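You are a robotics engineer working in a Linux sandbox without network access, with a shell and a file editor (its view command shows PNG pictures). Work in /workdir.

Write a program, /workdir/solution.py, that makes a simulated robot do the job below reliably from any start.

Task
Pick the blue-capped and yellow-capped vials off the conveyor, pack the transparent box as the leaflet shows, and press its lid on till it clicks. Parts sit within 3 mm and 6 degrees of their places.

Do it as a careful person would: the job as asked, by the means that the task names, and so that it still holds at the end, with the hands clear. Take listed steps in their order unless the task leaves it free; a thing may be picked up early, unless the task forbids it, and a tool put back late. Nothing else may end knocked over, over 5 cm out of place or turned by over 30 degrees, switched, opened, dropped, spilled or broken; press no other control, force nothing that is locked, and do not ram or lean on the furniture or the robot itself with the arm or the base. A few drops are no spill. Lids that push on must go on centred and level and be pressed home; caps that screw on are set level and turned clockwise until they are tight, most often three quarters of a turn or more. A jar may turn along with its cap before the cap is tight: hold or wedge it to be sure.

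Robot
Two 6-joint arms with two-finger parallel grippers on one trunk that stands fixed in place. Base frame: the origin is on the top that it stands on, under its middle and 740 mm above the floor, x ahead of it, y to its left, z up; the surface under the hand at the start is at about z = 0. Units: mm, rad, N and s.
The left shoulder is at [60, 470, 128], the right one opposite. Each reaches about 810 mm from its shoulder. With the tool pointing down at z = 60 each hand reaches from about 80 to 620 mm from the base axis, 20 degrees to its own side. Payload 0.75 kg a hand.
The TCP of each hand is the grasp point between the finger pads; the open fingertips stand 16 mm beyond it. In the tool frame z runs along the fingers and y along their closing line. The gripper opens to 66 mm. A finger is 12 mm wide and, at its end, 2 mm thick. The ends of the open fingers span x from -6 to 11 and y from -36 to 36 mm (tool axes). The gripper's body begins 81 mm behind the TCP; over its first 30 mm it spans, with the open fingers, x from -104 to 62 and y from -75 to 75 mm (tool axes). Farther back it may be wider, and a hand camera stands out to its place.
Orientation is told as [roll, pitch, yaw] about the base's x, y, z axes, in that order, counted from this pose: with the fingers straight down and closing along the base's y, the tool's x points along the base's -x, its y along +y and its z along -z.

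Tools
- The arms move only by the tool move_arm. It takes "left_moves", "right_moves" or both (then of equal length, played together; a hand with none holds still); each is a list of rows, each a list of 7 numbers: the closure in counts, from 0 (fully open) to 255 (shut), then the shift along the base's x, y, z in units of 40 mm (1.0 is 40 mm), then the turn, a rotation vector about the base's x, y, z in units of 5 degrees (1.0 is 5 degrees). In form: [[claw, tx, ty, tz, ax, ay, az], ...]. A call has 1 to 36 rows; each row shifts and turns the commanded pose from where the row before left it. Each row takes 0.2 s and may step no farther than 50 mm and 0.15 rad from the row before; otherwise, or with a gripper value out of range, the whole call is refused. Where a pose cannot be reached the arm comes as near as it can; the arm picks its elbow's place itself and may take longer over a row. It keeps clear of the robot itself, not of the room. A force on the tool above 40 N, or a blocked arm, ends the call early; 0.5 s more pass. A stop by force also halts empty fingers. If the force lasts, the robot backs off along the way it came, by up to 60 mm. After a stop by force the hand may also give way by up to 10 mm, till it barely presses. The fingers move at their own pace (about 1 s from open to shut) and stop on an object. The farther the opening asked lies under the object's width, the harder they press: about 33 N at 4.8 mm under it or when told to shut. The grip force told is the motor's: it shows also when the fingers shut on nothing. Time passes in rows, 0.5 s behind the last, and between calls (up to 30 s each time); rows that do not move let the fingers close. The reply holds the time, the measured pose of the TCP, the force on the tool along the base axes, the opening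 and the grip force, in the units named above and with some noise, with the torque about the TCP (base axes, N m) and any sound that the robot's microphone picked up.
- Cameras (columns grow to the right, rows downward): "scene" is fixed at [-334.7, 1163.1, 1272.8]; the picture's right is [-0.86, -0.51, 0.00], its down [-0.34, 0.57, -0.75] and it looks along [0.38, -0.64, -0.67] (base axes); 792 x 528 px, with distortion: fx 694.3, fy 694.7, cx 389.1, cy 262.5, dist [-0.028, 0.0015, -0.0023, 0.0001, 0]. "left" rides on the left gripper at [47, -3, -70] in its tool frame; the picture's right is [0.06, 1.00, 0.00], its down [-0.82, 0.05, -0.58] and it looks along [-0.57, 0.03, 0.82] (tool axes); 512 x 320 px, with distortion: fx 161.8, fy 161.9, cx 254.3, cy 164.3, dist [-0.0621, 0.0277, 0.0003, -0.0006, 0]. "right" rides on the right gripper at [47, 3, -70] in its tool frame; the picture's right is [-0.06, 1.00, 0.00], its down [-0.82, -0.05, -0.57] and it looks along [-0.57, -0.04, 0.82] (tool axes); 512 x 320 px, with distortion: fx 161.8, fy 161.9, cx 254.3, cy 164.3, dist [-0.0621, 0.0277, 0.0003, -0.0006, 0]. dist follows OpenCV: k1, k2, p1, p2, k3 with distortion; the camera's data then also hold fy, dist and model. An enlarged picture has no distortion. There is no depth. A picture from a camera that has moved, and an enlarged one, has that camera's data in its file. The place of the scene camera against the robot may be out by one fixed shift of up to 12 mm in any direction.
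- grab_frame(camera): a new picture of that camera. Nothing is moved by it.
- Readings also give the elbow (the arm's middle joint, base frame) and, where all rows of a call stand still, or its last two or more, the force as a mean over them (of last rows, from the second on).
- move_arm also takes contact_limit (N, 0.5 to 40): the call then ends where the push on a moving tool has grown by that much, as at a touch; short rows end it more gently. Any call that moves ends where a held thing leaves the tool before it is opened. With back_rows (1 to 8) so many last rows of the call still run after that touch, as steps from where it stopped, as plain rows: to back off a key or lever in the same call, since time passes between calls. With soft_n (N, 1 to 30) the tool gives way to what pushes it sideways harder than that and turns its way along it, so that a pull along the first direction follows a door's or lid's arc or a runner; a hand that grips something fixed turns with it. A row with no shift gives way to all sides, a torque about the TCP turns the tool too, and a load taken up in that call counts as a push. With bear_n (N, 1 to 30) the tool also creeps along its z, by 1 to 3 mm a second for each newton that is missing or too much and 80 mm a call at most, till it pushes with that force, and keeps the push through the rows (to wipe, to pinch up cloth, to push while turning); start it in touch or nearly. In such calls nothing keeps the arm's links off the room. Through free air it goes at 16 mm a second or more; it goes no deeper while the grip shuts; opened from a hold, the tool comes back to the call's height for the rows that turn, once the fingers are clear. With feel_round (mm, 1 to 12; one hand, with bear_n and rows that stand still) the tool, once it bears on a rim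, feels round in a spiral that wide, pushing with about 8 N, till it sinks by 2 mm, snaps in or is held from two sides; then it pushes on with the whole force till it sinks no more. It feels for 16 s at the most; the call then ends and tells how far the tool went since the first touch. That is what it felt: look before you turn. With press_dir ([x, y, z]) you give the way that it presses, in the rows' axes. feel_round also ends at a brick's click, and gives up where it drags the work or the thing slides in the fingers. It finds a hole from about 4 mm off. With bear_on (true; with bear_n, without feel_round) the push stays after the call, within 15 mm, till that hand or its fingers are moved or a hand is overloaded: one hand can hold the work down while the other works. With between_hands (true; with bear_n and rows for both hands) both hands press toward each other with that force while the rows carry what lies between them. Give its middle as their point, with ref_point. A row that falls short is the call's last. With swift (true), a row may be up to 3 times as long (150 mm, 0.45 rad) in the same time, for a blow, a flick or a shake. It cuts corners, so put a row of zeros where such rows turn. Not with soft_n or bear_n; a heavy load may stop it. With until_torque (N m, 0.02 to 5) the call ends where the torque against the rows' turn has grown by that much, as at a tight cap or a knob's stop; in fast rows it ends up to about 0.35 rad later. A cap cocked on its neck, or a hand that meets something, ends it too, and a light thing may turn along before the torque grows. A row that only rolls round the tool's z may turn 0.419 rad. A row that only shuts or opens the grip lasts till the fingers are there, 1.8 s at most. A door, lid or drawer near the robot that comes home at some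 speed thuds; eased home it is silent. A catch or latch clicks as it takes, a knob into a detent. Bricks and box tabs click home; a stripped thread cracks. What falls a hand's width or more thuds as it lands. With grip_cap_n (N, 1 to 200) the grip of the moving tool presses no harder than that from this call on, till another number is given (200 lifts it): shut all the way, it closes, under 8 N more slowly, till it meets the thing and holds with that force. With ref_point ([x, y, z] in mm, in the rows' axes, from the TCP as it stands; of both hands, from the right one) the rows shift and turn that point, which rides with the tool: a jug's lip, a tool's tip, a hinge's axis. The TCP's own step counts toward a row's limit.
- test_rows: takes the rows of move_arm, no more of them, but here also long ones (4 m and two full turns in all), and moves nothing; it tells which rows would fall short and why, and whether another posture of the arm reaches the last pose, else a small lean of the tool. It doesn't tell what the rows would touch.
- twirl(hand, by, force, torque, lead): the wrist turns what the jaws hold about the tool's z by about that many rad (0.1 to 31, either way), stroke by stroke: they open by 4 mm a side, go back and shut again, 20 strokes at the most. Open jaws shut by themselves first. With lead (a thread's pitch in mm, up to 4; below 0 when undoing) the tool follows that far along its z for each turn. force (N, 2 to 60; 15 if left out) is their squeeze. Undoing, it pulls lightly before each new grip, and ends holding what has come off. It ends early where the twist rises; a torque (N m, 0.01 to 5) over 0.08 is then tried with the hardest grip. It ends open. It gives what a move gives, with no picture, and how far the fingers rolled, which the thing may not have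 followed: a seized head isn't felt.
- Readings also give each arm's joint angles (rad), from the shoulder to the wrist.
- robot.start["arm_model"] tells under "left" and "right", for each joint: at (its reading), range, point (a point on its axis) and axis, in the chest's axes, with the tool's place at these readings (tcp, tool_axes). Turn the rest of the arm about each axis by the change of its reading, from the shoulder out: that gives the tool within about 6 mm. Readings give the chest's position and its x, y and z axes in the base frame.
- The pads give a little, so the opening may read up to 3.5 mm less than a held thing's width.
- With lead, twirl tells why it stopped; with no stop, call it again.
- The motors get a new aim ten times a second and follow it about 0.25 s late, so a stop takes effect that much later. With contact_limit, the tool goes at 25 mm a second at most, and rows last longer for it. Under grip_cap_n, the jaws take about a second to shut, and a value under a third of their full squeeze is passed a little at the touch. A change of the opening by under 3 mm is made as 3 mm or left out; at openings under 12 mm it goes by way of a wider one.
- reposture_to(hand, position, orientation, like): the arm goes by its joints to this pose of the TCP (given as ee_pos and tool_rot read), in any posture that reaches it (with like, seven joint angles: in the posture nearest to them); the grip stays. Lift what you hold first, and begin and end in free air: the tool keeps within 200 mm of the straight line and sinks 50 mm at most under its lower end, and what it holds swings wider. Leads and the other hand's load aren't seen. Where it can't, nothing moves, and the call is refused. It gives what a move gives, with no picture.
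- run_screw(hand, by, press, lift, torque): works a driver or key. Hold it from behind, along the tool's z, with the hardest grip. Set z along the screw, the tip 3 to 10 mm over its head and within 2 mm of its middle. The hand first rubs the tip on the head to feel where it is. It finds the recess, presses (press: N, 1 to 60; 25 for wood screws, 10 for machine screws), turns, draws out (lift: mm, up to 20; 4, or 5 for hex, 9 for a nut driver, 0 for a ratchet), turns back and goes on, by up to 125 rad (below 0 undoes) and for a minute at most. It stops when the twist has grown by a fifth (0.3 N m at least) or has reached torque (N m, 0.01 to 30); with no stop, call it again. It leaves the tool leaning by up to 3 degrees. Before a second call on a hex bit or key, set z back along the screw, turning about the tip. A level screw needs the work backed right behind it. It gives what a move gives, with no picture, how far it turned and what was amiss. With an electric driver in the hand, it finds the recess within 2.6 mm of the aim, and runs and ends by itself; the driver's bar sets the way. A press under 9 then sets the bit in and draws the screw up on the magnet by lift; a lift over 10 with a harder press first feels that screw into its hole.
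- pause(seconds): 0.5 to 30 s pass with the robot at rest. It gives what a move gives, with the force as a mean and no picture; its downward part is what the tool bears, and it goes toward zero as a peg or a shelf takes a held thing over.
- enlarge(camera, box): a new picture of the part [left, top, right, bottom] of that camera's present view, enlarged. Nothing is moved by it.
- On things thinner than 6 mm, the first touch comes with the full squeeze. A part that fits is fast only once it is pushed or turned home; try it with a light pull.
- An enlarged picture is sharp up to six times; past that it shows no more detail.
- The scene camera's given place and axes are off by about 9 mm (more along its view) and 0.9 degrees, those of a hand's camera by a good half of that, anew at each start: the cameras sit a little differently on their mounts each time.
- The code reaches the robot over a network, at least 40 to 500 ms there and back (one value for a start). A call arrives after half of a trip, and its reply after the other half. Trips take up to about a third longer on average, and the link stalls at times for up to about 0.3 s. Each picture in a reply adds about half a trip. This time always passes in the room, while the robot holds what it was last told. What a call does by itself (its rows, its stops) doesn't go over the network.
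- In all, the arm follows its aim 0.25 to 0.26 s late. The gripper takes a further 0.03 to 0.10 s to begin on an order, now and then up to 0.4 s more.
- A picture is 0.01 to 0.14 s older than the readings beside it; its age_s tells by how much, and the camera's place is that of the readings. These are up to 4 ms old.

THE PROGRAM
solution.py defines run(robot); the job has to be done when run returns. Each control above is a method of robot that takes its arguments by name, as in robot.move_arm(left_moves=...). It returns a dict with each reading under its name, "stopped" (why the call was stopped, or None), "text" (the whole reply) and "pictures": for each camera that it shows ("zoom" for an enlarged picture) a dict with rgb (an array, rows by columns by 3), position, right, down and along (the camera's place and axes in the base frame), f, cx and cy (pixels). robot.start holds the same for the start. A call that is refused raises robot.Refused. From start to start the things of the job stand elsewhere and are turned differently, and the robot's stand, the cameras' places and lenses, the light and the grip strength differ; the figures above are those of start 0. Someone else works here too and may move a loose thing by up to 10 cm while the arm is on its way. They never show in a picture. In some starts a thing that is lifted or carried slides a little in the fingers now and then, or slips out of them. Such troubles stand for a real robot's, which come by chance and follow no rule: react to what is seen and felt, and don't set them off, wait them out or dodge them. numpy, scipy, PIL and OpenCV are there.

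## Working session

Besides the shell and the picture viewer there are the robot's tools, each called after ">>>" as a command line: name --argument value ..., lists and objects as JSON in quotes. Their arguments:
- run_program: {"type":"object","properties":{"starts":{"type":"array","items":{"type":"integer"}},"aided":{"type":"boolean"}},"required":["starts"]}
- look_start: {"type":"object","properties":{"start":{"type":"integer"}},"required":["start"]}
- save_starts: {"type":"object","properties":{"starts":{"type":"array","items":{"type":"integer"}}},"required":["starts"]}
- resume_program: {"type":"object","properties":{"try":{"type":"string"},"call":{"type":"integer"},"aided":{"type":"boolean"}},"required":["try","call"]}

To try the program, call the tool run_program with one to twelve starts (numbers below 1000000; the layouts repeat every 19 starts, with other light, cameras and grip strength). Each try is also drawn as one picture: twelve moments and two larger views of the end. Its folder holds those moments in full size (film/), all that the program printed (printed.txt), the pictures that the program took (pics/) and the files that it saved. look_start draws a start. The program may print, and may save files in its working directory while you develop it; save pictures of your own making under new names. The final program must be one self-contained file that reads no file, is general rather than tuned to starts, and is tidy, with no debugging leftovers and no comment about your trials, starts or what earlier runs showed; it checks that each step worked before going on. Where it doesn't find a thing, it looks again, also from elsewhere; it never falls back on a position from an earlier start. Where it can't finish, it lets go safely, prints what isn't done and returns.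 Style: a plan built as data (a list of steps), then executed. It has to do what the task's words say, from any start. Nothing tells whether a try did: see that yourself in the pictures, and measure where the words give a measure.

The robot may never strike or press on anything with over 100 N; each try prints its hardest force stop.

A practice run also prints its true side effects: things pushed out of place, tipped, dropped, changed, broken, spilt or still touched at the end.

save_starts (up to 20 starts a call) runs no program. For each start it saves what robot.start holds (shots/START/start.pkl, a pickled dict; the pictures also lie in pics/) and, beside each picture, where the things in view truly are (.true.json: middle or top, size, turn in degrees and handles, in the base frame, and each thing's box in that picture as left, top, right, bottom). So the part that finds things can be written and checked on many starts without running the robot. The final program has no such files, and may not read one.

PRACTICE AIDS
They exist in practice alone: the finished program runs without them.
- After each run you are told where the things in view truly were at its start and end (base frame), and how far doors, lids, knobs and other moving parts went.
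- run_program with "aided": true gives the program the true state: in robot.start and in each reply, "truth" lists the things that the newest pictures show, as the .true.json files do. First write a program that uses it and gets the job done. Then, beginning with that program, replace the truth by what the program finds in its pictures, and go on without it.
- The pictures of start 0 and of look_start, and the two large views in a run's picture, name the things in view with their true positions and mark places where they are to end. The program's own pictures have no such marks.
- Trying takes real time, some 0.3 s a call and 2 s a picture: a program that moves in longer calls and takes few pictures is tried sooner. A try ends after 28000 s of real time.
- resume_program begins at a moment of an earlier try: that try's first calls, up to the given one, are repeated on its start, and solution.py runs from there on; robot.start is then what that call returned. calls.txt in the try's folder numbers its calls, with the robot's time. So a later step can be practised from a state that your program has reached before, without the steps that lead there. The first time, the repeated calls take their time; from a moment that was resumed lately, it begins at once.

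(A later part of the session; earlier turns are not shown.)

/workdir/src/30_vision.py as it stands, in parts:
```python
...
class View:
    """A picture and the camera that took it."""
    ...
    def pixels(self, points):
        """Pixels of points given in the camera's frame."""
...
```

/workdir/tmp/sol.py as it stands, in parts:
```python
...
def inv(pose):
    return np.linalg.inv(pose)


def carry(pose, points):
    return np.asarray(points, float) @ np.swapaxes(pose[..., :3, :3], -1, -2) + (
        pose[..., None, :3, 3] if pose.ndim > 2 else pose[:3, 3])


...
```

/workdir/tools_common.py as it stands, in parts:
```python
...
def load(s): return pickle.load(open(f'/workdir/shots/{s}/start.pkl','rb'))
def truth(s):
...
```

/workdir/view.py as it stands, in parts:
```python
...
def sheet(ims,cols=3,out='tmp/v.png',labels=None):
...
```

```bash
cd /workdir && cat src/50_bench.py
```

```text
# ---------------------------------------------------------------- the bench: what is where, and the calibration

Sighting = namedtuple('Sighting', 'arm angles levers mark seen weight')
SIGHT_NOISE = np.diag(np.repeat([0.15, 0.06 * DEG], 3) ** 2)
LONGEST_REACH = 565.0                                              # shoulder to wrist
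LEAFLET_GAP, LEAFLET_SLOPE = 122.0, 0.49                           # the leaflet's stand, behind the conveyor
CLEAR = 15.0                                                       # room that is kept on the way


def hand_points(opening):
    """Points on the surface of the gripper, in the tool frame."""
    z = np.array([16, 10, 4, -2, -9, -17, -26, -36, -48, -62.0])
    low, high, thick = finger_span(z)
    fingers = [np.stack([x, side * (opening / 2 + y), z], -1)
               for x in (low, (low + high) / 2, high) for y in (0 * z, thick) for side in (-1, 1)]
    body = [patch(83, 75, 25) * [1.05, 1, 1] + [-17, 0, z] for z in (-81, -130)]
    return np.vstack([*fingers, *body, patch(12, 24, 24) + [50, 0, -62]])


def clearance(points, blocks):
    """The distance from each point to the nearest block, where that is small."""
    least = np.full(points.shape[:-1], 60.0)
    for pose, length, breadth, radius, top in blocks:
        close = points[..., 2] < top + 60
        near = points[close]
        beyond = np.abs((near[:, :2] - pose[:2, 3]) @ pose[:2, :2]) - (length, breadth)
        side = norm(np.maximum(beyond, 0)) + np.minimum(beyond.max(-1), 0) - radius
        over = near[:, 2] - top
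        least[close] = np.minimum(least[close], np.where((side > 0) & (over > 0), np.hypot(side, over), np.maximum(side, over)))
    return least


def strain(arm, poses):
    """For each tool pose, how awkward it is for the arm; infinite where it is out of reach."""
    wrist = carry(poses, WRIST[None])[..., 0, :] - arm.shoulder
    bearing = np.arctan2(wrist[..., 1], wrist[..., 0])
    twisted = np.abs(wrap(np.arctan2(-poses[..., 0, 1], poses[..., 1, 1]) - bearing))
    stretch = np.minimum(norm(wrist), 600)
    slope = np.arctan2(wrist[..., 2], norm(wrist[..., :2])) - np.arccos(stretch / 606)
    forearm = spokes(bearing) * np.cos(slope)[..., None] + Z * np.sin(slope)[..., None]
    bend = np.arccos(np.sum(forearm * poses[..., :3, 2], -1))
    reached = ((stretch < LONGEST_REACH + 15) & (norm(wrist[..., :2]) > 130) & (twisted < 140 * DEG)
               & (bend > 12 * DEG) & (bend < 118 * DEG) & (np.abs(bearing) < 125 * DEG))
    return np.where(reached, (twisted / (90 * DEG)) ** 2 + (np.maximum(stretch - LONGEST_REACH + 35, 0) / 25) ** 2, np.inf)


class Calibration:
    """Sightings of marks, which are things of known shape that lie level, and the arms' errors that explain them."""

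    def __init__(self, arms):
        self.arms, self.sightings = arms, []

    def learn(self, view, mark, found):
        """Adds a fit of a mark; returns by how much, at worst, this arm's sightings then disagree."""
        found = fit(view, mark.kind.outline, mark.kind.turned_like(found.pose, mark.pose), (20, 6), [2])
        weight = np.linalg.cholesky(np.linalg.inv(found.covariance + SIGHT_NOISE)).T
        self.sightings.append(Sighting(view.arm, view.angles, view.arm.levers(view.angles), mark,
                                       inv(view.pose) @ found.pose, weight))
        self.adjust()
        return max(norm(s.mark.place - (s.arm.tool_at(s.angles) @ s.arm.lens() @ s.seen)[:3, 3])
                   for s in self.sightings if s.mark is mark and s.arm is view.arm)

    def forget(self, arm):
        self.sightings = [sighting for sighting in self.sightings if sighting.arm is not arm]
        arm.errors, arm.calibrated = np.zeros(len(SPREAD)), False

    def adjust(self):
        marks = list(dict.fromkeys(sighting.mark for sighting in self.sightings))
        count, groups = len(SPREAD), []
        for index, arm in enumerate(self.arms):
            own = [(s.angles, s.levers, marks.index(s.mark), inv(s.seen), s.weight) for s in self.sightings if s.arm is arm]
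            if own:
                groups.append((arm, slice(index * count, (index + 1) * count), *map(np.array, zip(*own))))

        def places(unknowns):
            return np.array([flat(x, y, mark.pose[2, 3], yaw / 100)
                             for mark, (x, y, yaw) in zip(marks, unknowns[2 * count:].reshape(-1, 3))])

        def misses(unknowns):
            result, poses = [unknowns[:2 * count] / 2], places(unknowns)
            for arm, part, angles, levers, which, unseen, weight in groups:
                errors = unknowns[part] * SPREAD
                miss = untwist(inv(arm.tool_at(angles, errors, levers) @ arm.lens(errors)) @ poses[which] @ unseen)
                result.append(np.einsum('nij,nj->ni', weight, miss).ravel() / 2)
            return np.concatenate(result)

        start = np.concatenate([arm.errors / SPREAD for arm in self.arms]
                               + [[*mark.place[:2], heading(mark.pose) * 100] for mark in marks])
        best = start + least_squares(lambda change: misses(start + change), 0 * start, method='lm', max_nfev=8 * len(start)).x
        for arm, part, *_ in groups:
            arm.errors = best[part] * SPREAD
        for mark, pose in zip(marks, places(best)):
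            mark.pose = pose


class Bench:
    """Both arms, all that has been seen, and the ways between it."""

    def __init__(self, robot):
        self.robot = robot
        self.arms = Arm(robot, 'left'), Arm(robot, 'right')
        self.calibration = Calibration(self.arms)
        self.things = []
        self.conveyor = None                    # x of its middle line
        self.parked = set()

    def nearest(self, point):
        return min(self.arms, key=lambda arm: norm(arm.shoulder - point))

    def look(self, arm, at=None, zoom=1.0):
        """A picture from the arm's camera, enlarged round a point if one is given."""
        if at is None or zoom < 1.2:
            return View(self.robot.grab_frame(camera=arm.side)['pictures'][arm.side], arm)
        size = np.array(arm.wide.rgb.shape[1::-1])
        middle = arm.wide.pixels(carry(inv(arm.tool @ arm.lens()), at))
        corner = np.round(np.clip(middle - size / zoom / 2, 0, size - size / zoom))
        box = [int(value) for value in (*corner, *(corner + size / zoom))]
        return View(self.robot.enlarge(camera=arm.side, box=box)['pictures']['zoom'], arm)

    def overview(self):
        return View(self.robot.grab_frame(camera='scene')['pictures']['scene'])

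    def obstacles(self, but=None):
        blocks = [Block(np.eye(4), 2000, 2000, 0, 0), Block(np.eye(4), 0, 0, 55, 900)]
        for arm in self.arms:
            blocks += [Block(frame(arm.shoulder), 0, 0, 120, 22), Block(frame(arm.shoulder), 0, 0, 65, 190)]
        if self.conveyor is not None:
            blocks.append(Block(flat(self.conveyor, 0, 0), 36, 800, 0, 66))
        return blocks + [block for thing in self.things if thing is not but for block in thing.kind.blocks(thing.pose)]

    def skyline(self):
        """The obstacles, and whatever may stand unseen on the table or the conveyor."""
        vials = BELT + Vial.height
        if self.conveyor is None or not any(thing.kind is BOX for thing in self.things):
            return self.obstacles() + [Block(np.eye(4), 2000, 2000, 0, vials + 15)]
        return self.obstacles() + [Block(np.eye(4), 2000, 2000, 0, Vial.height), Block(flat(self.conveyor, 0, 0), 30, 800, 0, vials)]

    def room(self, poses, points, blocks):
        """For each tool pose, the least distance from these points of the tool to anything."""
        points = carry(poses, points)
        front = (self.conveyor or 330.0) + LEAFLET_GAP + LEAFLET_SLOPE * np.maximum(points[..., 2] - 50, 0)
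        return np.minimum(clearance(points, blocks), front - points[..., 0]).min(-1)

    @staticmethod
    def bulk(arm):
        """Points on the hand and on what it holds, in the tool frame."""
        points = hand_points(max(arm.width, FULL_OPENING * (1 - arm.claw / 255)))
        return points if arm.load is None else np.vstack([points, carry(arm.load.pose, arm.load.kind.hull)])

    def lifted(self, arm, pose, least=0.0):
        """The lowest pose straight above this one from which the hand is free to go."""
        poses = np.array([shifted(pose, Z * lift) for lift in least + np.arange(0, 200, 6)])
        room = self.room(poses, self.bulk(arm), self.skyline())
        return poses[np.argmax(np.minimum(room, CLEAR + 4))]

    def rise(self, arm):
        clear = self.lifted(arm, arm.tool)
        if clear[2, 3] > arm.tool[2, 3] + 1:
            arm.move(shifted(clear, Z * 3), pace=14.0)

    def go(self, arm, goal, descent=0.0):
        """Takes the tool up, across and down to a pose, with the other arm out of the way."""
        for other in self.arms:
            if other is not arm and other not in self.parked:
                self.park(other)
        self.parked.discard(arm)
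        self.travel(arm, goal, descent)

    def travel(self, arm, goal, descent=0.0):
        self.rise(arm)
        start, end, points, blocks = arm.tool, self.lifted(arm, goal, descent), self.bulk(arm), self.skyline()
        ways = [[shifted(start, Z * up), shifted(end, Z * down)] for up, down in ((0, 0), (30, 0), (0, 30), (50, 50))]
        for x, y in ((240, 200), (200, 330), (280, 120), (280, 330)):
            for z in (20, 70):
                spot = (x, arm.sign * y, max(start[2, 3], end[2, 3]) + z)
                ways += [[start, frame(spot, axes), end] for axes in (end[:3, :3], start[:3, :3], attitude(arm.bearing(spot), 10 * DEG))]
        best, most, pace = None, 5.0, 36.0 if arm.load is None else 28.0
        for way in ways:
            stops = [start] + [pose for pose in way if norm(gap(start, pose)) > 1e-3]
            poses = np.concatenate([[start]] + [arm.route(first, second, 20.0) for first, second in zip(stops, stops[1:])])
            rooms = self.room(poses, points, blocks)
            if rooms.min() > most and arm.trail(stops[1:], pace) is not None:
                best, most = stops[1:], rooms.min()
                if most > min(CLEAR if arm.calibrated else 2 * CLEAR, rooms[0], rooms[-1]) - 3:
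                    break
        if best is None:
            raise Trouble(f'the {arm.side} arm has no clear way')
        if best:
            arm.move(*best, pace=pace)
        if end[2, 3] > goal[2, 3] + 0.5 or (best and best[-1][2, 3] > goal[2, 3] + 0.5):
            arm.move(goal, pace=10.0)

    def park(self, arm):
        spot = arm.shoulder * [1, 1, 0] + [210, -arm.sign * 20, 270]
        self.travel(arm, frame(spot, attitude(arm.bearing(spot))))
        self.parked.add(arm)

    def outlooks(self, arm, point, distances, yaws, leans, rolls=(0,)):
        """The safe tool poses that have a point in clear view, and their strain; angles in degrees."""
        poses = []
        for yaw in yaws:
            for lean in leans:
                for roll in rolls:
                    axes = attitude(yaw * DEG, lean * DEG, roll * DEG)
                    poses += [frame(point - axes @ (arm.lens()[:3, 3] + distance * CLEAR_VIEW), axes) for distance in distances]
        poses = np.array(poses)
        poses = poses[np.isfinite(strain(arm, poses))]
        poses = poses[self.room(poses, hand_points(FULL_OPENING)[::3], self.skyline()) > (CLEAR + 10 if arm.calibrated else 40)]
        return poses, strain(arm, poses)

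    def survey(self, arm, point, distance, yaw=None, zoom=1.0):
        """A picture of a point from as straight above, and as near this distance and yaw, as the arm can get."""
        for farther in (1, 1.25, 1.6, 2):
            poses, cost = self.outlooks(arm, point, [distance * farther], range(-180, 180, 15), range(-10, 61, 10))
            if len(poses):
                cost = cost + (np.arccos(-poses[:, 2, 2]) / (25 * DEG)) ** 2
                if yaw is not None:
                    cost = cost + (wrap(np.arctan2(-poses[:, 0, 1], poses[:, 1, 1]) - yaw) / (20 * DEG)) ** 2
                arm.set_opening(FULL_OPENING)
                self.go(arm, poses[np.argmin(cost)])
                return self.look(arm, point, zoom * farther)
        raise Trouble(f'the {arm.side} arm cannot look there')

    def calibrate(self, arm, mark, count=9):
        """Looks at the insert from postures that differ as much as they can."""
        self.calibration.forget(arm)
        middle = mark.place + Z * INSERT.slab
        poses, _ = self.outlooks(arm, middle, (220, 280, 380), range(-180, 180, 30), (-15, 0, 15, 30, 40), (-20, 0, 20))
        wrists = carry(poses, WRIST[None])[:, 0] - arm.shoulder
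        twisted = wrap(np.arctan2(-poses[:, 0, 1], poses[:, 1, 1]) - np.arctan2(wrists[:, 1], wrists[:, 0]))
        traits = np.c_[wrists / 120, poses[:, :2, 2] / 0.4, twisted / 0.8]
        chosen = [int(np.argmin(norm(traits - traits.mean(0))))]
        while len(chosen) < min(count, len(poses)):
            chosen.append(int(np.argmax(norm(traits[:, None] - traits[chosen]).min(1))))
        arm.set_opening(FULL_OPENING)
        seen = 0
        for index in [chosen[0]] + sorted(chosen[1:], key=lambda index: twisted[index]):
            self.go(arm, poses[index])
            view = self.look(arm, middle, norm(carry(arm.tool, arm.lens()[:3, 3]) - middle) / 220)
            for found in INSERT.locate(view, mark.place, 40, mark.place[2])[:1]:
                if self.calibration.learn(view, mark, found) > 4:
                    raise Trouble('the insert has moved during the calibration')
                seen += 1
        if seen < 6:
            raise Trouble('too few good views of the insert')
        arm.calibrated = True
```

```bash
cd /workdir && cat src/60_hands.py src/70_job.py src/90_plan.py; cat dev/hook.py; cat mk.sh mkres.py
```

```text
# ---------------------------------------------------------------- picking up and seating

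LEANS = np.array([0, 10, 20, 30, 40]) * DEG
LIFT = 80.0                     # about so far a part is lifted from, and lowered to, its place


def posts_of(things):
    return [Post(thing.pose, thing.kind.width / 2 + 0.7, thing.kind.height + 0.5) for thing in things if isinstance(thing.kind, Round)]


class Hands:
    """Takes parts up and seats them, measuring as it goes."""

    def __init__(self, bench):
        self.bench = bench

    def cost(self, arm, poses, opening, but=None):
        """For each tool pose, how awkward and how cramped it is."""
        cost = strain(arm, poses) + strain(arm, shifted(poses, Z * LIFT))
        reached = np.isfinite(cost)
        room = self.bench.room(poses[reached], hand_points(opening), self.bench.obstacles(but))
        cost[reached] += np.where(room > 0.3, (np.maximum(5 - room, 0) / 2) ** 2, np.inf)
        return cost

    def choose_grasp(self, arm, thing, seat):
        """The cost of the best grasp that also serves at the seat, and that grasp in the thing's frame."""
        kind = thing.kind
        grasps = np.array([[[astride(tips, yaw, lean) for yaw in kind.yaws] for lean in LEANS] for tips in kind.tips])
        taking = self.cost(arm, thing.pose @ grasps, kind.width + 14, thing)
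        seating = self.cost(arm, seat @ grasps, kind.width + 5, thing)
        seating = np.min([np.roll(seating, round(turned / (2 * np.pi) * len(kind.yaws)), 2) for turned in kind.turns], 0)
        cost = taking + seating + ((LEANS[:, None] - kind.lean) / (15 * DEG)) ** 2 + np.arange(len(kind.tips))[:, None, None] * 0.7
        return cost.min(), grasps[np.unravel_index(np.argmin(cost), cost.shape)]

    def choose_turn(self, arm, seat, held):
        """The seat, turned so that the hand has the most ease with a thing that it holds like this."""
        seats = np.array([seat @ flat(0, 0, 0, turned) for turned in held.kind.turns])
        cost = self.cost(arm, seats @ inv(held.pose), held.kind.width + 5)
        if np.isinf(cost.min()):
            raise Trouble(f'the {held.kind.name} cannot be seated as it is held')
        return seats[np.argmin(cost)]

    def pick(self, arm, thing, grasp):
        bench, kind = self.bench, thing.kind
        arm.set_opening(kind.width + 14)
        bench.go(arm, shifted(thing.pose @ grasp, Z * (kind.height - kind.tips[0] + 16)), 20)
        view = bench.look(arm, carry(thing.pose, Z * kind.height * 0.7), kind.zoom)
        others = [other for other in bench.things if other is not thing]
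        found = fit(view, kind.outline, thing.pose, kind.doubt, reaches(view, thing.pose, 7), thing.pose, posts_of(others))
        if not kind.trusts(found):
            found = next(iter(kind.locate(view, thing.place, 12, thing.place[2], posts_of(others))), None)
        if found is None or norm(found.pose[:2, 3] - thing.place[:2]) > 15:
            bench.things.remove(thing)
            raise Trouble(f'the {kind.name} is no longer where it was')
        pose = kind.turned_like(level(found.pose), thing.pose)
        arm.move(shifted(pose @ grasp, Z * (kind.height - kind.tips[0] + 6)), pose @ grasp, pace=8.0)
        if norm(gap(arm.tool, pose @ grasp)[:3]) > 1.5:
            arm.nudge(pose @ grasp, PINCH[:3, 3])
        if norm(gap(arm.tool, pose @ grasp)[:3]) > 4:
            raise Trouble(f'the fingers do not get down round the {kind.name}')
        arm.grip(0)
        bench.things.remove(thing)
        if not kind.width - 5 < arm.width < kind.width + 2:
            raise Trouble(f'the fingers have not closed on the {kind.name}')
        held = inv(arm.tool) @ pose
        across = carry(held, Z * (inv(pose) @ arm.tool @ PINCH)[2, 3])[1]
        arm.load = Thing(kind, shifted(held, -Y * across))
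        bench.rise(arm)

    def measure_load(self, view):
        """Finds how the load lies in the fingers, in which it may have slid and swung."""
        arm, kind = view.arm, view.arm.load.kind
        pinch, best = arm.tool @ PINCH, None
        for slide, swing in [(0, 0)] + [(slide, swing) for slide in (0, 7) for swing in range(-30, 31, 6)]:
            guess = pinch @ twist([0, 0, slide, 0, swing * DEG, 0]) @ inv(PINCH) @ arm.load.pose
            found = fit(view, kind.outline, guess, (3, 1.5, 3, 1.5, 4, 2), reaches(view, guess, 4), pinch)
            if best is None and kind.trusts(found) and found.share > 0.85:
                best = found
                break
            best = found if best is None or found.count > best.count else best
        if not kind.trusts(best):
            raise Trouble(f'the {kind.name} cannot be made out in the fingers')
        arm.load.pose = inv(arm.tool) @ best.pose
        return best

    def inspect(self, arm, holder, spot):
        """Measures the load and, where the picture shows it, the holder; gives the load's seat, which is at spot in the holder."""
        kind = arm.load.kind
        view = self.bench.look(arm, carry(arm.tool @ arm.load.pose, Z * kind.height * 0.3), kind.zoom)
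        held = self.measure_load(view)
        pose = holder.pose
        if holder.kind is INSERT:
            posts = posts_of([Thing(kind, held.pose), *self.bench.things])
            found = fit(view, INSERT.outline, pose, (2, 2, 1.5, 0.3, 0.3, 0.7), reaches(view, pose, 3), pose, posts)
            pose = found.pose if found.share > 0.6 and found.count > 20 else pose
        return pose @ spot

    def seat(self, arm, holder, spot):
        """Lowers the load to a pose given in the holder's frame."""
        bench, load = self.bench, arm.load

        def lower(height, touching=False):
            arm.nudge(shifted(seat, Z * height) @ inv(load.pose), load.place, touching=touching)

        def offset():
            return gap(seat, arm.tool @ load.pose)

        sink = load.kind.sink
        seat = self.choose_turn(arm, holder.pose @ spot, load)
        spot = inv(holder.pose) @ seat
        bench.go(arm, shifted(seat, Z * (sink + 24)) @ inv(load.pose), 20)
        for attempt in range(4):
            seat = self.inspect(arm, holder, spot)
            lower(sink + 11)
            seat = self.inspect(arm, holder, spot)
            for height in (6, 4.5, 3):
                lower(sink + height)
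                if norm(offset()[:2]) < 0.35:
                    break
            lower(max(sink - 9, 1), True)
            seat = self.inspect(arm, holder, spot)
            if offset()[2] < sink - 3:
                break
            arm.move(shifted(arm.tool, Z * 30), pace=10.0)
            arm.move(shifted(seat, Z * (sink + 20)) @ inv(load.pose), pace=6.0)
        else:
            raise Trouble(f'the {load.kind.name} does not go in')
        for _ in range(3):
            if offset()[2] > 2:
                lower(0.5, True)
        return seat

    def release(self, arm):
        arm.grip(arm.load.kind.width + 5)
        arm.load = None
        self.bench.rise(arm)


# ---------------------------------------------------------------- the steps of the job

class Job:
    def __init__(self, robot):
        self.bench = Bench(robot)
        self.hands = Hands(self.bench)
        self.box = self.insert = None
        self.packed = {}                        # by the number of its hole

    def known(self, kind):
        return [thing for thing in self.bench.things if thing.kind is kind and thing not in self.packed.values()]

    def note(self, kind, found, floor):
        """Keeps a thing that has been seen, in place of what was believed to stand there."""
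        thing = Thing(kind, flat(*found.pose[:2, 3], floor, heading(found.pose)))
        self.bench.things = [other for other in self.bench.things
                             if other.kind is not kind or (kind in VIALS and norm(other.place - thing.place) > 18)] + [thing]
        return thing

    def search(self, kind, places, distance):
        for x, y in places:
            place = np.array([x, y, 0.0])
            arm = self.bench.nearest(place)
            if not arm.calibrated and kind is not INSERT:
                arm = next(arm for arm in self.bench.arms if arm.calibrated)
            for found in kind.locate(self.bench.survey(arm, place, distance), place, 200)[:1]:
                return self.note(kind, found, 0.0)
        raise Trouble(f'the {kind.name} is nowhere to be seen')

    def find_insert(self):
        for arm in self.bench.arms[::-1]:
            self.bench.park(arm)
        hints = [pose[:2, 3] for pose in INSERT.spot(self.bench.overview(), (180, 350), 300, 0.0)[:1]]
        self.insert = self.search(INSERT, hints + [(200, 250), (200, 480), (60, 250), (200, -250), (200, -480)], 330)
        self.bench.calibrate(self.bench.nearest(self.insert.place), self.insert)

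    def find_box(self):
        bench = self.bench
        arm = bench.nearest(self.insert.place)
        box = self.search(BOX, [(235, 0), (235, -120), (235, 120)], 400)
        middle = box.place + Z * BOX.height / 2
        for yaw in (0, -60, 60):
            view = bench.survey(arm, middle, 270, arm.bearing(middle) + yaw * DEG)
            for found in BOX.locate(view, box.place, 15)[:1]:
                bench.calibration.learn(view, box, found)
                break
            else:
                raise Trouble('the box is not where it seemed to be')
        self.box = box

    def survey_conveyor(self):
        bench = self.bench
        for arm in bench.arms:
            for y in (130, 400) if arm.calibrated else ():
                place = np.array([bench.conveyor or 380.0, arm.sign * y, BELT + Vial.height])
                view = bench.survey(arm, place, 240, -arm.sign * 10 * DEG)
                for kind in VIALS:
                    for found in kind.locate(view, place, 180, BELT):
                        self.note(kind, found, BELT)
        vials = [thing for kind in VIALS for thing in self.known(kind)]
        if len(vials) < 2:
            raise Trouble('no vials are to be seen')
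        bench.conveyor = np.median([vial.place[0] for vial in vials])

    def transfer(self, arm, thing, grasp, holder, spot):
        self.hands.pick(arm, thing, grasp)
        seat = self.hands.seat(arm, holder, spot)
        self.hands.release(arm)
        return seat

    def pack_insert(self):
        bench, spot = self.bench, frame(Z * BOX.floor)
        if not self.known(INSERT):
            self.insert = self.search(INSERT, [self.insert.place[:2]], 300)
        arm = bench.nearest(self.insert.place)
        cost, grasp = self.hands.choose_grasp(arm, self.insert, self.box.pose @ spot)
        seat = self.hands.choose_turn(arm, self.box.pose @ spot, Thing(INSERT, inv(grasp)))
        arm.set_opening(FULL_OPENING)
        bench.go(arm, shifted(seat @ grasp, Z * (INSERT.sink + 12)), 20)
        view = bench.look(arm)
        bench.calibration.learn(view, self.box, fit(view, BOX.outline, self.box.pose, (3, 1), [6, 3, 2, 2], self.box.pose))
        seat = self.transfer(arm, self.insert, grasp, self.box, spot)
        insert = None
        for yaw in (-45, 45):
            view = bench.survey(arm, seat[:3, 3] + Z * INSERT.slab, 230, arm.bearing(seat[:3, 3]) + yaw * DEG)
            found = INSERT.locate(view, seat[:3, 3], 20, BOX.floor)[0]
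            insert = insert or self.note(INSERT, found, BOX.floor)
            bench.calibration.learn(view, insert, found)
        self.insert = insert

    def calibrate_other_arm(self):
        for arm in self.bench.arms:
            if not arm.calibrated:
                self.bench.calibrate(arm, self.insert)
        self.bench.things = [self.box, self.insert]

    def pack_vial(self, kind, holes):
        bench = self.bench
        vials, holes = self.known(kind), [hole for hole in holes if hole not in self.packed]
        spots = [frame(INSERT.holes[hole] + Z * (INSERT.slab - kind.sink)) for hole in holes]
        costs = []
        for arm in bench.arms:
            grasps = np.array([[astride(kind.tips[0], yaw, lean) for yaw in ROUND] for lean in LEANS])
            def ease(pose):
                return (strain(arm, pose @ grasps) + strain(arm, shifted(pose @ grasps, Z * LIFT))).min(1)
            taking, seating = np.array([ease(vial.pose) for vial in vials]), np.array([ease(self.insert.pose @ spot) for spot in spots])
            costs.append((taking[:, None] + seating + ((LEANS - kind.lean) / (15 * DEG)) ** 2).min(2))
        costs = np.minimum(costs, 1e4)
        pairs = sorted(zip(*linear_sum_assignment(costs.min(0))), key=lambda pair: -costs.min(0)[pair])
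        vial, hole = pairs[0]
        arm = bench.arms[np.argmin(costs[:, vial, hole])]
        cost, grasp = self.hands.choose_grasp(arm, vials[vial], self.insert.pose @ spots[hole])
        seat = self.transfer(arm, vials[vial], grasp, self.insert, spots[hole])
        self.packed[holes[hole]] = Thing(kind, self.insert.pose @ spots[hole])
        bench.things.append(self.packed[holes[hole]])
        bench.look(arm, seat[:3, 3] + Z * 30, 2)

    def recover(self):
        for arm in self.bench.arms:
            if arm.load and arm.width < 5:
                arm.load = None
            if arm.load:
                raise SystemError('holding')
            arm.grip(max(arm.width + 6, 30))
            self.bench.rise(arm)


# ---------------------------------------------------------------- the plan

Step = namedtuple('Step', 'title action arguments', defaults=[()])
MIDDLE_ROW, OUTER_ROWS = range(4), range(4, 12)
PLAN = [
    Step('find the insert and calibrate the arm beside it', Job.find_insert),
    Step('find the box', Job.find_box),
    Step('find the conveyor', Job.survey_conveyor),
    Step('put the insert into the box', Job.pack_insert),
    Step('calibrate the other arm', Job.calibrate_other_arm),
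    Step('find the vials', Job.survey_conveyor),
    *(Step(f'put yellow-capped vial {number + 1} into the middle row', Job.pack_vial, (YELLOW, MIDDLE_ROW)) for number in range(4)),
    *(Step(f'put blue-capped vial {number + 1} into an outer row', Job.pack_vial, (BLUE, OUTER_ROWS)) for number in range(8)),
]
TRIES = 3


def run(robot):
    job = Job(robot)
    for index, step in enumerate(PLAN):
        for _ in range(TRIES):
            try:
                step.action(job, *step.arguments)
                break
            except Trouble as trouble:
                print(f'{step.title}: {trouble}')
                job.recover()
        else:
            print('Not done:', '; '.join(step.title for step in PLAN[index:]))
            return

# ================= development only =================
import pickle as _pk, time as _time, traceback as _tb
np.set_printoptions(precision=2, suppress=True, linewidth=200)
_real_run = run
_LOG = []; _STATE = {'rec': None}
def _say(*a):
    rec = _STATE['rec']; _LOG.append('[%d] ' % (len(rec.log) if isinstance(rec, _Rec) else rec.i if rec else 0) + ' '.join(str(x) for x in a))
_U = np.repeat([1, DEG], 3)
def _wrap(cls, name, after):
    old = getattr(cls, name)
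    def new(self, *a, **k):
        try: r = old(self, *a, **k)
        except Trouble as t:
            _say('  !', name, t); raise
        after(self, r, *a, **k); return r
    setattr(cls, name, new)
def _lean(R): return np.arccos(-R[2, 2]) / DEG
_wrap(Hands, 'choose_grasp', lambda s, r, arm, thing, seat: _say('grasp', arm.side, thing.kind.name, thing.place, '->', seat[:3, 3], 'cost %.1f lean %.0f z %.1f' % (r[0], _lean(r[1]), r[1][2, 3])))
_wrap(Hands, 'pick', lambda s, r, arm, *a: _say('  picked width', arm.width, 'held', untwist(inv(PINCH) @ arm.load.pose)[:3]))
def _ml(s, r, view):
    h = inv(PINCH) @ view.arm.load.pose; ax = h[:3, 2]; t = -h[2, 3] / ax[2]
    _say('  load at pinch x,y %.2f %.2f height %.1f swing %.1f roll %.1f share %.2f n %d w %.1f' % (*(h[:3, 3] + t * ax)[:2], t, np.arctan2(ax[0], -ax[2]) / DEG, np.arcsin(ax[1]) / DEG, r.share, r.count, view.arm.width))
_wrap(Hands, 'measure_load', _ml)
_wrap(Hands, 'inspect', lambda s, r, arm, holder, spot: _say('  inspect off', gap(r, arm.tool @ arm.load.pose) / _U, 'seat vs mark', gap(holder.pose @ spot, r)[:3]))
_wrap(Arm, 'nudge', lambda s, r, goal, point, **k: _say('    nudge miss', gap(goal @ frame(point), s.tool @ frame(point)) / _U, 'z %.1f' % carry(s.tool, point)[2], 'F', s.force))
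_wrap(Calibration, 'learn', lambda s, r, view, mark, found: _say('learn', view.arm.side, mark.kind.name, '%.2f' % r, mark.place, '%.2f' % (heading(mark.pose) / DEG), 'share %.2f n %d' % (found.share, found.count)))
#_wrap(Job, 'survey_conveyor', lambda s, r: _say('survey', s.bench.conveyor, [(t.kind.name[0], *np.round(t.place[:2]).astype(int).tolist()) for t in s.bench.things if t.kind in VIALS]))
class _Rec:
    def __init__(s, robot): s._r = robot; s.log = []; s.start = robot.start; s.Refused = robot.Refused
    def __getattr__(s, name):
        f = getattr(s._r, name)
        def call(**k):
            r = f(**k); s.log.append((name, k, _pack(r)))
            extra = [l for l in r['text'].split('\n') if 'sound' in l or 'stopped' in l or 'short' in l or 'reach' in l]
            if extra: _say('   ##', extra)
            return r
        return call
def _pack(r):
    r = dict(r)
    if r.get('pictures'): r['pictures'] = {c: {**p, 'rgb': cv2.imencode('.png', np.asarray(p['rgb']))[1]} for c, p in r['pictures'].items()}
    return r
import io as _io
_KINDS = {k.name: k for k in (INSERT, BOX, LID, DESICCANT, *VIALS)}
class _P(_pk.Pickler):
    def persistent_id(s, o):
        if isinstance(o, Part): return ('kind', o.name)
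        if o is _STATE['rec']: return ('robot', '')
        if isinstance(o, type) and globals().get(o.__name__) is o: return ('class', o.__name__)
class _Un(_pk.Unpickler):
    def persistent_load(s, p): return _KINDS[p[1]] if p[0] == 'kind' else _STATE['rec'] if p[0] == 'robot' else globals()[p[1]]
def _stepped(index, step):
    def action(job, *a):
        rec = _STATE['rec']; _say('STEP', index, step.title)
        if isinstance(rec, _Rec):
            f = _io.BytesIO(); _P(f).dump(job); _CK[index] = _CK.get(index) or (len(rec.log), f.getvalue())
        try: step.action(job, *a)
        except Trouble as t:
            _say('TROUBLE', t); raise
        if 'conveyor' in step.title or 'the vials' in step.title: _say('survey', job.bench.conveyor, [(t.kind.name[0], *np.round(t.place[:2]).astype(int).tolist()) for t in job.bench.things if t.kind in VIALS])
    return step._replace(action=action)
_CK = {}
PLAN[:] = [_stepped(i, s) for i, s in enumerate(PLAN)]
_Job = Job
def run(robot):
    global Job
    rec = _STATE['rec'] = _Rec(robot); t = _time.time(); c = _time.process_time()
    if 'RESUME' in globals():
        import base64, zlib
        job = _Un(_io.BytesIO(zlib.decompress(base64.b64decode(RESUME[1])))).load(); _init = _Job.__init__
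        _Job.__init__ = lambda s, r: s.__dict__.update(job.__dict__); del PLAN[:RESUME[0]]
        if 'EXPERIMENT' in globals(): PLAN[:] = [Step('experiment', EXPERIMENT)]
    try: _real_run(rec)
    except Exception: print(_tb.format_exc()[-700:])
    finally:
        _pk.dump((_pack(robot.start), rec.log), open('rec.pkl', 'wb')); _pk.dump(_CK, open('ck.pkl', 'wb')); open('log.txt', 'w').write('\n'.join(_LOG) + '\n')
        print('real %.0f s, cpu %.0f s, calls %d, pictures %d' % (_time.time() - t, _time.process_time() - c, len(rec.log), sum(n in ('grab_frame', 'enlarge') for n, _, _ in rec.log)))
#!/bin/bash
# mk.sh [extra dev file]: development build with the recorder
cat src/*.py $1 dev/hook.py > solution.py
# mkres.py run step [experiment file]: build a solution that resumes at that step
import sys,pickle,base64,zlib,subprocess
ck=pickle.load(open(f'/workdir/runs/{sys.argv[1]}/ck.pkl','rb')); k=int(sys.argv[2]); call,blob=ck[k]
open('/workdir/tmp/res.py','w').write((open(sys.argv[3]).read() if len(sys.argv)>3 else '')+f'\nRESUME = ({k}, {base64.b64encode(zlib.compress(blob))!r})\n')
subprocess.run(['/workdir/mk.sh','tmp/res.py']); print('resume at call',call)
```

View /workdir/start0/pics/000_scene.png

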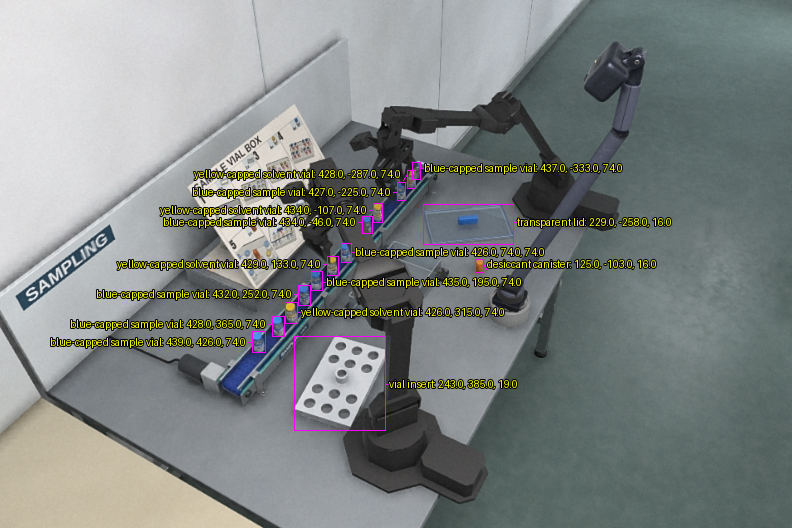

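```bash
cd /workdir && cat t7.py; python3 t7.py; cat rp.py st.py pv.py; ls runs runs/017*; cat devlib.py | head -80
```

```text
from tools_common import *
for s in range(19):
    T=truth(s); d={}
    for t in T: d.setdefault(t['name'].split()[0][:4] if 'vial' in t['name'] and 'capped' in t['name'] else t['name'],[]).append(t)
    red=d['red-'][0]['centre'] if 'red-' in d else [np.nan]*3
    f=lambda n:' '.join('(%d,%d,%d)'%(*t['centre'][:2],t['yaw']) for t in d.get(n,[]))
    print(s,'box(%.0f,%.0f)'%(red[0]-159,red[1]+59),'ins',f('vial insert'),'lid',f('transparent lid'),'des',f('desiccant canister'),'B',sorted(int(t['centre'][1]) for t in d['blue']),'Y',sorted(int(t['centre'][1]) for t in d['yell']))
0 box(275,75) ins (243,385,99) lid (229,-258,-143) des (125,-103,106) B [-333, -225, -46, 74, 195, 252, 365, 426] Y [-287, -107, 133, 315]
1 box(275,25) ins (260,364,36) lid (279,-317,-162) des (504,17,-151) B [-275, -225, -96, 25, 145, 202, 370, 443] Y [-337, -157, 83, 265]
2 box(275,-125) ins (168,186,114) lid (254,-430,-28) des (485,-415,-62) B [-474, -375, -246, -135, -5, 65, 176, 290] Y [-517, -307, -84, 116]
3 box(275,-25) ins (214,239,165) lid (260,-489,63) des (543,-113,-82) B [-371, -325, -146, -17, 95, 152, 276, 346] Y [-443, -227, 33, 215]
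4 box(275,-25) ins (198,255,95) lid (257,-308,10) des (149,15,-5) B [-325, -268, -129, -26, 95, 152, 276, 355] Y [-387, -207, 33, 202]
5 box(275,-25) ins (161,272,-50) lid (258,-425,-97) des (115,-60,31) B [-342, -266, -146, -26, 95, 152, 276, 333] Y [-387, -207, 33, 379]
6 box(175,-25) ins (68,266,-31) lid (104,-279,-3) des (432,-135,109) B [-325, -266, -154, -26, 95, 160, 346, 408] Y [-387, -207, 33, 215]
7 box(175,-25) ins (161,274,-144) lid (205,-272,9) des (414,-354,123) B [-325, -266, -146, -31, 95, 152, 291, 366] Y [-387, -207, 33, 215]
8 box(225,25) ins (159,291,29) lid (106,-274,-25) des (115,-69,-60) B [-275, -203, -96, 24, 145, 352, 407, 456] Y [-395, -141, 83, 266]
9 box(275,75) ins (182,309,-15) lid (166,-270,-55) des (139,92,-102) B [-225, -166, -96, 74, 252, 374, 423, 470] Y [-304, 133, 178, 316]
10 box(175,-25) ins (130,285,149) lid (92,-272,-166) des (264,-179,-143) B [-456, -254, -146, -15, 95, 152, 323, 374] Y [-387, -207, 33, 215]
11 box(275,25) ins (195,297,10) lid (143,-256,-48) des (379,32,-115) B [-395, -222, -96, 14, 145, 222, 324, 406] Y [-337, -157, 83, 265]
12 box(275,75) ins (274,366,-179) lid (206,-254,-166) des (522,-36,13) B [-225, -152, -46, 90, 205, 266, 397, 511] Y [-363, -287, 133, 315]
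13 box(275,75) ins (249,356,177) lid (120,-290,-152) des (512,13,154) B [-225, -166, -46, 74, 175, 252, 376, 487] Y [-287, -107, 133, 315]
14 box(225,25) ins (41,278,-17) lid (147,-254,-93) des (425,-215,78) B [-275, -224, -96, 43, 145, 202, 398, 455] Y [-389, -157, 100, 280]
15 box(275,125) ins (221,542,80) lid (136,-196,-131) des (93,148,2) B [-175, -114, 22, 118, 235, 302, 411, 536] Y [-290, -57, 183, 366]
16 box(275,75) ins (292,389,84) lid (171,-246,149) des (271,-94,-74) B [-347, -235, -46, 74, 195, 269, 376, 463] Y [-287, -107, 133, 315]
17 box(275,125) ins (243,459,-124) lid (156,-262,-69) des (62,138,-164) B [-175, -129, 1, 113, 257, 302, 418, 492] Y [-242, -57, 183, 365]
18 box(275,-25) ins (127,235,-65) lid (267,-340,151) des (297,-186,4) B [-325, -278, -146, -26, 82, 152, 265, 325] Y [-387, -207, 33, 383]
# replay a run with the solution that made it (or the present sources); keeps views and fits
import sys, types, importlib.util
from devlib import *
def replay(run, present=False, patch=None, stop=None):
    d=f'/workdir/runs/{run}'
    text=(src+open('/workdir/dev/hook.py').read()) if present else open(d+'/solution.py').read()
    m=types.ModuleType('m'); sys.modules['m']=m; exec(compile(text,'m','exec'),m.__dict__)
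    rob=Replay(run,stop); m._STATE['rec']=rob; m.views={}; m.fits=[]; m.jobs=[]
    ol=m.Bench.look
    def look(s,*a,**k):
        v=ol(s,*a,**k); v.call=rob.i; m.views[rob.i]=v; v.pose0=v.pose; v.tool0=v.arm.tool; v.load0=v.arm.load and m.Thing(v.arm.load.kind,v.arm.load.pose.copy()); return v
    m.Bench.look=look
    of=m.fit
    def fit(view,outline,guess,*a,**k):
        r=of(view,outline,guess,*a,**k); m.fits.append((getattr(view,'call',0),outline,inv(view.pose)@guess,r._replace(pose=inv(view.pose)@r.pose))); return r
    m.fit=fit
    oi=m.Job.__init__
    def init(s,r): oi(s,r); m.jobs.append(s)
    m.Job.__init__=init
    if patch: patch(m)
    try: m._real_run(rob)
    except End: pass
    except Exception as e: print('replay error',repr(e))
    m.job=m.jobs[0]; m.rob=rob
    return m
def drawn(m,call,s=1.5,best=True):
    v=m.views[call]; F=[f for f in m.fits if f[0]==call]
    if best:
        G={}
        for f in F:
            k=(f[1].__self__.name,tuple(np.round(f[3].pose[:3,3]/25)))
            if k not in G or f[3].count>=G[k][3].count: G[k]=f
        F=list(G.values())
    im=draw(v,[(v.pose@f[3].pose,f[1]) for f in F],s)
    cv2.putText(im,f'{call} '+' '.join('%s %.2f/%d'%(f[1].__self__.name[:3],f[3].share,f[3].count) for f in F[:6]),(3,14),0,0.45,(255,255,0),1)
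    return im
if __name__=='__main__':
    m=replay(sys.argv[1]); calls=eval(sys.argv[2]); s=float(sys.argv[4]) if len(sys.argv)>4 else 1.0
    calls=[min(m.views,key=lambda c:abs(c-x)) for x in calls]
    sheet([drawn(m,c,s) for c in calls],int(sys.argv[3]) if len(sys.argv)>3 else 3)
import sys,re,glob,numpy as np
np.set_printoptions(linewidth=200,suppress=True,precision=2)
num=r'-?\d+\.?\d*'
for d in sorted(glob.glob(f'/workdir/runs/{sys.argv[1]}*')):
    L=open(d+'/log.txt').read().split('\n'); print('==',d.split('/')[-1])
    row=None
    for l in L:
        if ' grasp ' in l:
            if row: print(row)
            m=re.match(r'\[(\d+)\] grasp (\w)\w+ (\w).*cost (\S+) lean (\S+) z (\S+)',l); row='%4s %s %s c%s L%s z%s |'%m.groups()
        elif row is None:
            if 'TROUBLE' in l or '##' in l: print(l[:170])
        elif 'picked' in l: row+=' w'+re.search(r'width (\S+)',l)[1]
        elif 'load at' in l:
            v=[float(x) for x in re.findall(num,l.split('x,y')[1])]
            if '(' not in row or abs(v[3]-last[3])>1.5 or abs(v[2]-last[2])>1 or abs(v[4]-last[4])>1: row+=' (x%.1f y%.1f h%.1f s%.0f r%.1f %.2f)'%tuple(v[:6])
            last=v
        elif 'nudge miss' in l:
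            v=[float(x) for x in re.findall(num,l.split('miss')[1])]; row+=' %.1f'%np.hypot(*v[:2])+('[z%+.0f]'%v[2] if abs(v[2])>2.5 else '')
        elif 'inspect' in l:
            v=[float(x) for x in re.findall(num,l.split('off')[1])]; row+=' <%.1f@%.0f>'%(np.hypot(*v[:2]),v[2])
        elif 'TROUBLE' in l or '##' in l: row+='\n      '+l[:170]+'\n      '
    print(row)
import sys
from devlib import *
r=Replay(sys.argv[1]); pics=[(i,unpack(x)['pictures']) for i,(n,k,x) in enumerate(r.log) if x.get('pictures')]
idx=eval(sys.argv[2]); sel=[pics[i] for i in idx]
sheet([np.uint8(list(p.values())[0]['rgb']) for i,p in sel],int(sys.argv[3]) if len(sys.argv)>3 else 3,labels=[f'{j} call {i+1}' for j,(i,p) in zip(idx,sel)])
runs:
002_start1
003_start18
004_start18
005_start18
006_start0
006_start18
007_start18
008_start18
009_start18
010_start18
011_start0
011_start11
012_start0
013_start18
014_start11
014_start15
014_start2
014_start6
015_start0
015_start2
015_start6
016_start18
017_start0
017_start18
017_start2
017_start6

runs/017_start0:
calls.txt
ck.pkl
film
film.png
log.txt
pics
printed.txt
rec.pkl
solution.py

runs/017_start18:
calls.txt
ck.pkl
film
film.png
log.txt
pics
printed.txt
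rec.pkl
solution.py

runs/017_start2:
calls.txt
ck.pkl
film
film.png
log.txt
pics
printed.txt
rec.pkl
solution.py

runs/017_start6:
calls.txt
ck.pkl
film
film.png
log.txt
pics
printed.txt
rec.pkl
solution.py
import pickle, glob, json, sys, time, numpy as np, cv2, types
from tools_common import load, truth
from view import sheet
np.set_printoptions(linewidth=220,suppress=True,precision=2)
src=''.join(open(f).read() for f in sorted(glob.glob('/workdir/src/*.py')))
open('/workdir/tmp/sol.py','w').write(src); sys.path.insert(0,'/workdir/tmp')
import sol
from sol import *
class Fake:
    def __init__(s,start): s.start=start
def draw(view,items,s=2,crop=None):
    im=cv2.resize(view.rgb.astype(np.uint8),None,fx=s,fy=s,interpolation=cv2.INTER_CUBIC)
    for (pose,outline),c in zip(items,[(255,0,0),(0,255,0),(255,0,255),(255,255,0),(0,255,255)]*5):
        T=inv(view.pose)@pose; o=outline(inv(T)[:3,3]) if callable(outline) else outline
        P=carry(T,o.points if hasattr(o,'points') else o)
        for (x,y),v in zip(view.pixels(P),view.shows(P)):
            if abs(x)<5000 and abs(y)<5000: cv2.circle(im,(int(((x+.5)*s-.5)*16),int(((y+.5)*s-.5)*16)),16,c if v else (90,90,255),-1,cv2.LINE_AA,4)
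    return im
def unpack(r):
    r=dict(r)
    if r.get('pictures'): r['pictures']={c:{**p,'rgb':cv2.imdecode(p['rgb'],1)} for c,p in r['pictures'].items()}
    return r
class End(BaseException): pass
class Replay:
    class Refused(Exception): pass
    def __init__(s,run,stop=None):
        d=glob.glob(f'/workdir/runs/{run}*')[0] if not run.startswith('/') else run
        if '_' in run and not run.startswith('/'): d=f'/workdir/runs/{run}'
        st,s.log=pickle.load(open(d+'/rec.pkl','rb')); s.start=unpack(st); s.i=0; s.stop=stop
    def __getattr__(s,name):
        if name.startswith('__'): raise AttributeError(name)
        def call(**k):
            if s.i>=len(s.log) or s.i==s.stop: raise End()
            n,_,r=s.log[s.i]
            if n!=name: print('replay diverged at',s.i,n,name); raise End()
            s.i+=1; return unpack(r)
        return call
```

```bash
cd /workdir && cat tools_common.py view.py; ls shots shots/1 shots/1/pics; cat > t14.py <<'EOF'
from devlib import *
ims=[];L=[]
for s in [1,2,3,6,7,12,13,14]:
    st=load(s); v=View(st['pictures']['scene']); T=truth(s)
    d=[t for t in T if 'desicc' in t['name']][0]
    px=v.pixels(carry(inv(v.pose),np.array(d['centre'],float)))
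    im=v.rgb.astype(np.uint8).copy(); cv2.circle(im,tuple(int(x) for x in px),14,(255,0,0),1)
    ims.append(cv2.resize(im[70:400,130:560],None,fx=1.15,fy=1.15,interpolation=cv2.INTER_CUBIC)); L.append(f'{s} {d["centre"]}')
sheet(ims,4,labels=L)
EOF
python3 t14.py
```

```text
import pickle, json, numpy as np, cv2
def load(s): return pickle.load(open(f'/workdir/shots/{s}/start.pkl','rb'))
def truth(s):
    out={}
    L=[]
    for c in ('scene','left','right'):
        for t in json.load(open(f'/workdir/shots/{s}/pics/000_{c}.true.json'))['things']:
            k=(t['name'],tuple(t['centre']))
            if k not in out: out[k]=t
    return list(out.values())
import pickle,sys,numpy as np,cv2
def sheet(ims,cols=3,out='tmp/v.png',labels=None):
    h=max(i.shape[0] for i in ims); w=max(i.shape[1] for i in ims)
    rows=(len(ims)+cols-1)//cols
    S=np.zeros((rows*h,cols*w,3),np.uint8)
    for k,i in enumerate(ims):
        y,x=k//cols*h,k%cols*w
        S[y:y+i.shape[0],x:x+i.shape[1]]=i if i.ndim==3 else i[:,:,None]
        if labels: cv2.putText(S,str(labels[k]),(x+3,y+14),0,0.45,(255,255,0),1)
    cv2.imwrite(out,S[:,:,::-1])
if __name__=='__main__':
    L=pickle.load(open(sys.argv[1]+'/log.pkl','rb'))
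    idx=eval(sys.argv[2]) if len(sys.argv)>2 else range(len(L))
    sheet([L[i]['pic']['rgb'] for i in idx],int(sys.argv[3]) if len(sys.argv)>3 else 3,labels=[f"{i} {L[i]['tag']}" for i in idx])
shots:
0
1
10
11
12
13
14
15
16
17
18
2
3
4
5
6
7
8
9

shots/1:
pics
start.pkl

shots/1/pics:
000_left.json
000_left.png
000_left.true.json
000_right.json
000_right.png
000_right.true.json
000_scene.json
000_scene.png
000_scene.true.json
```

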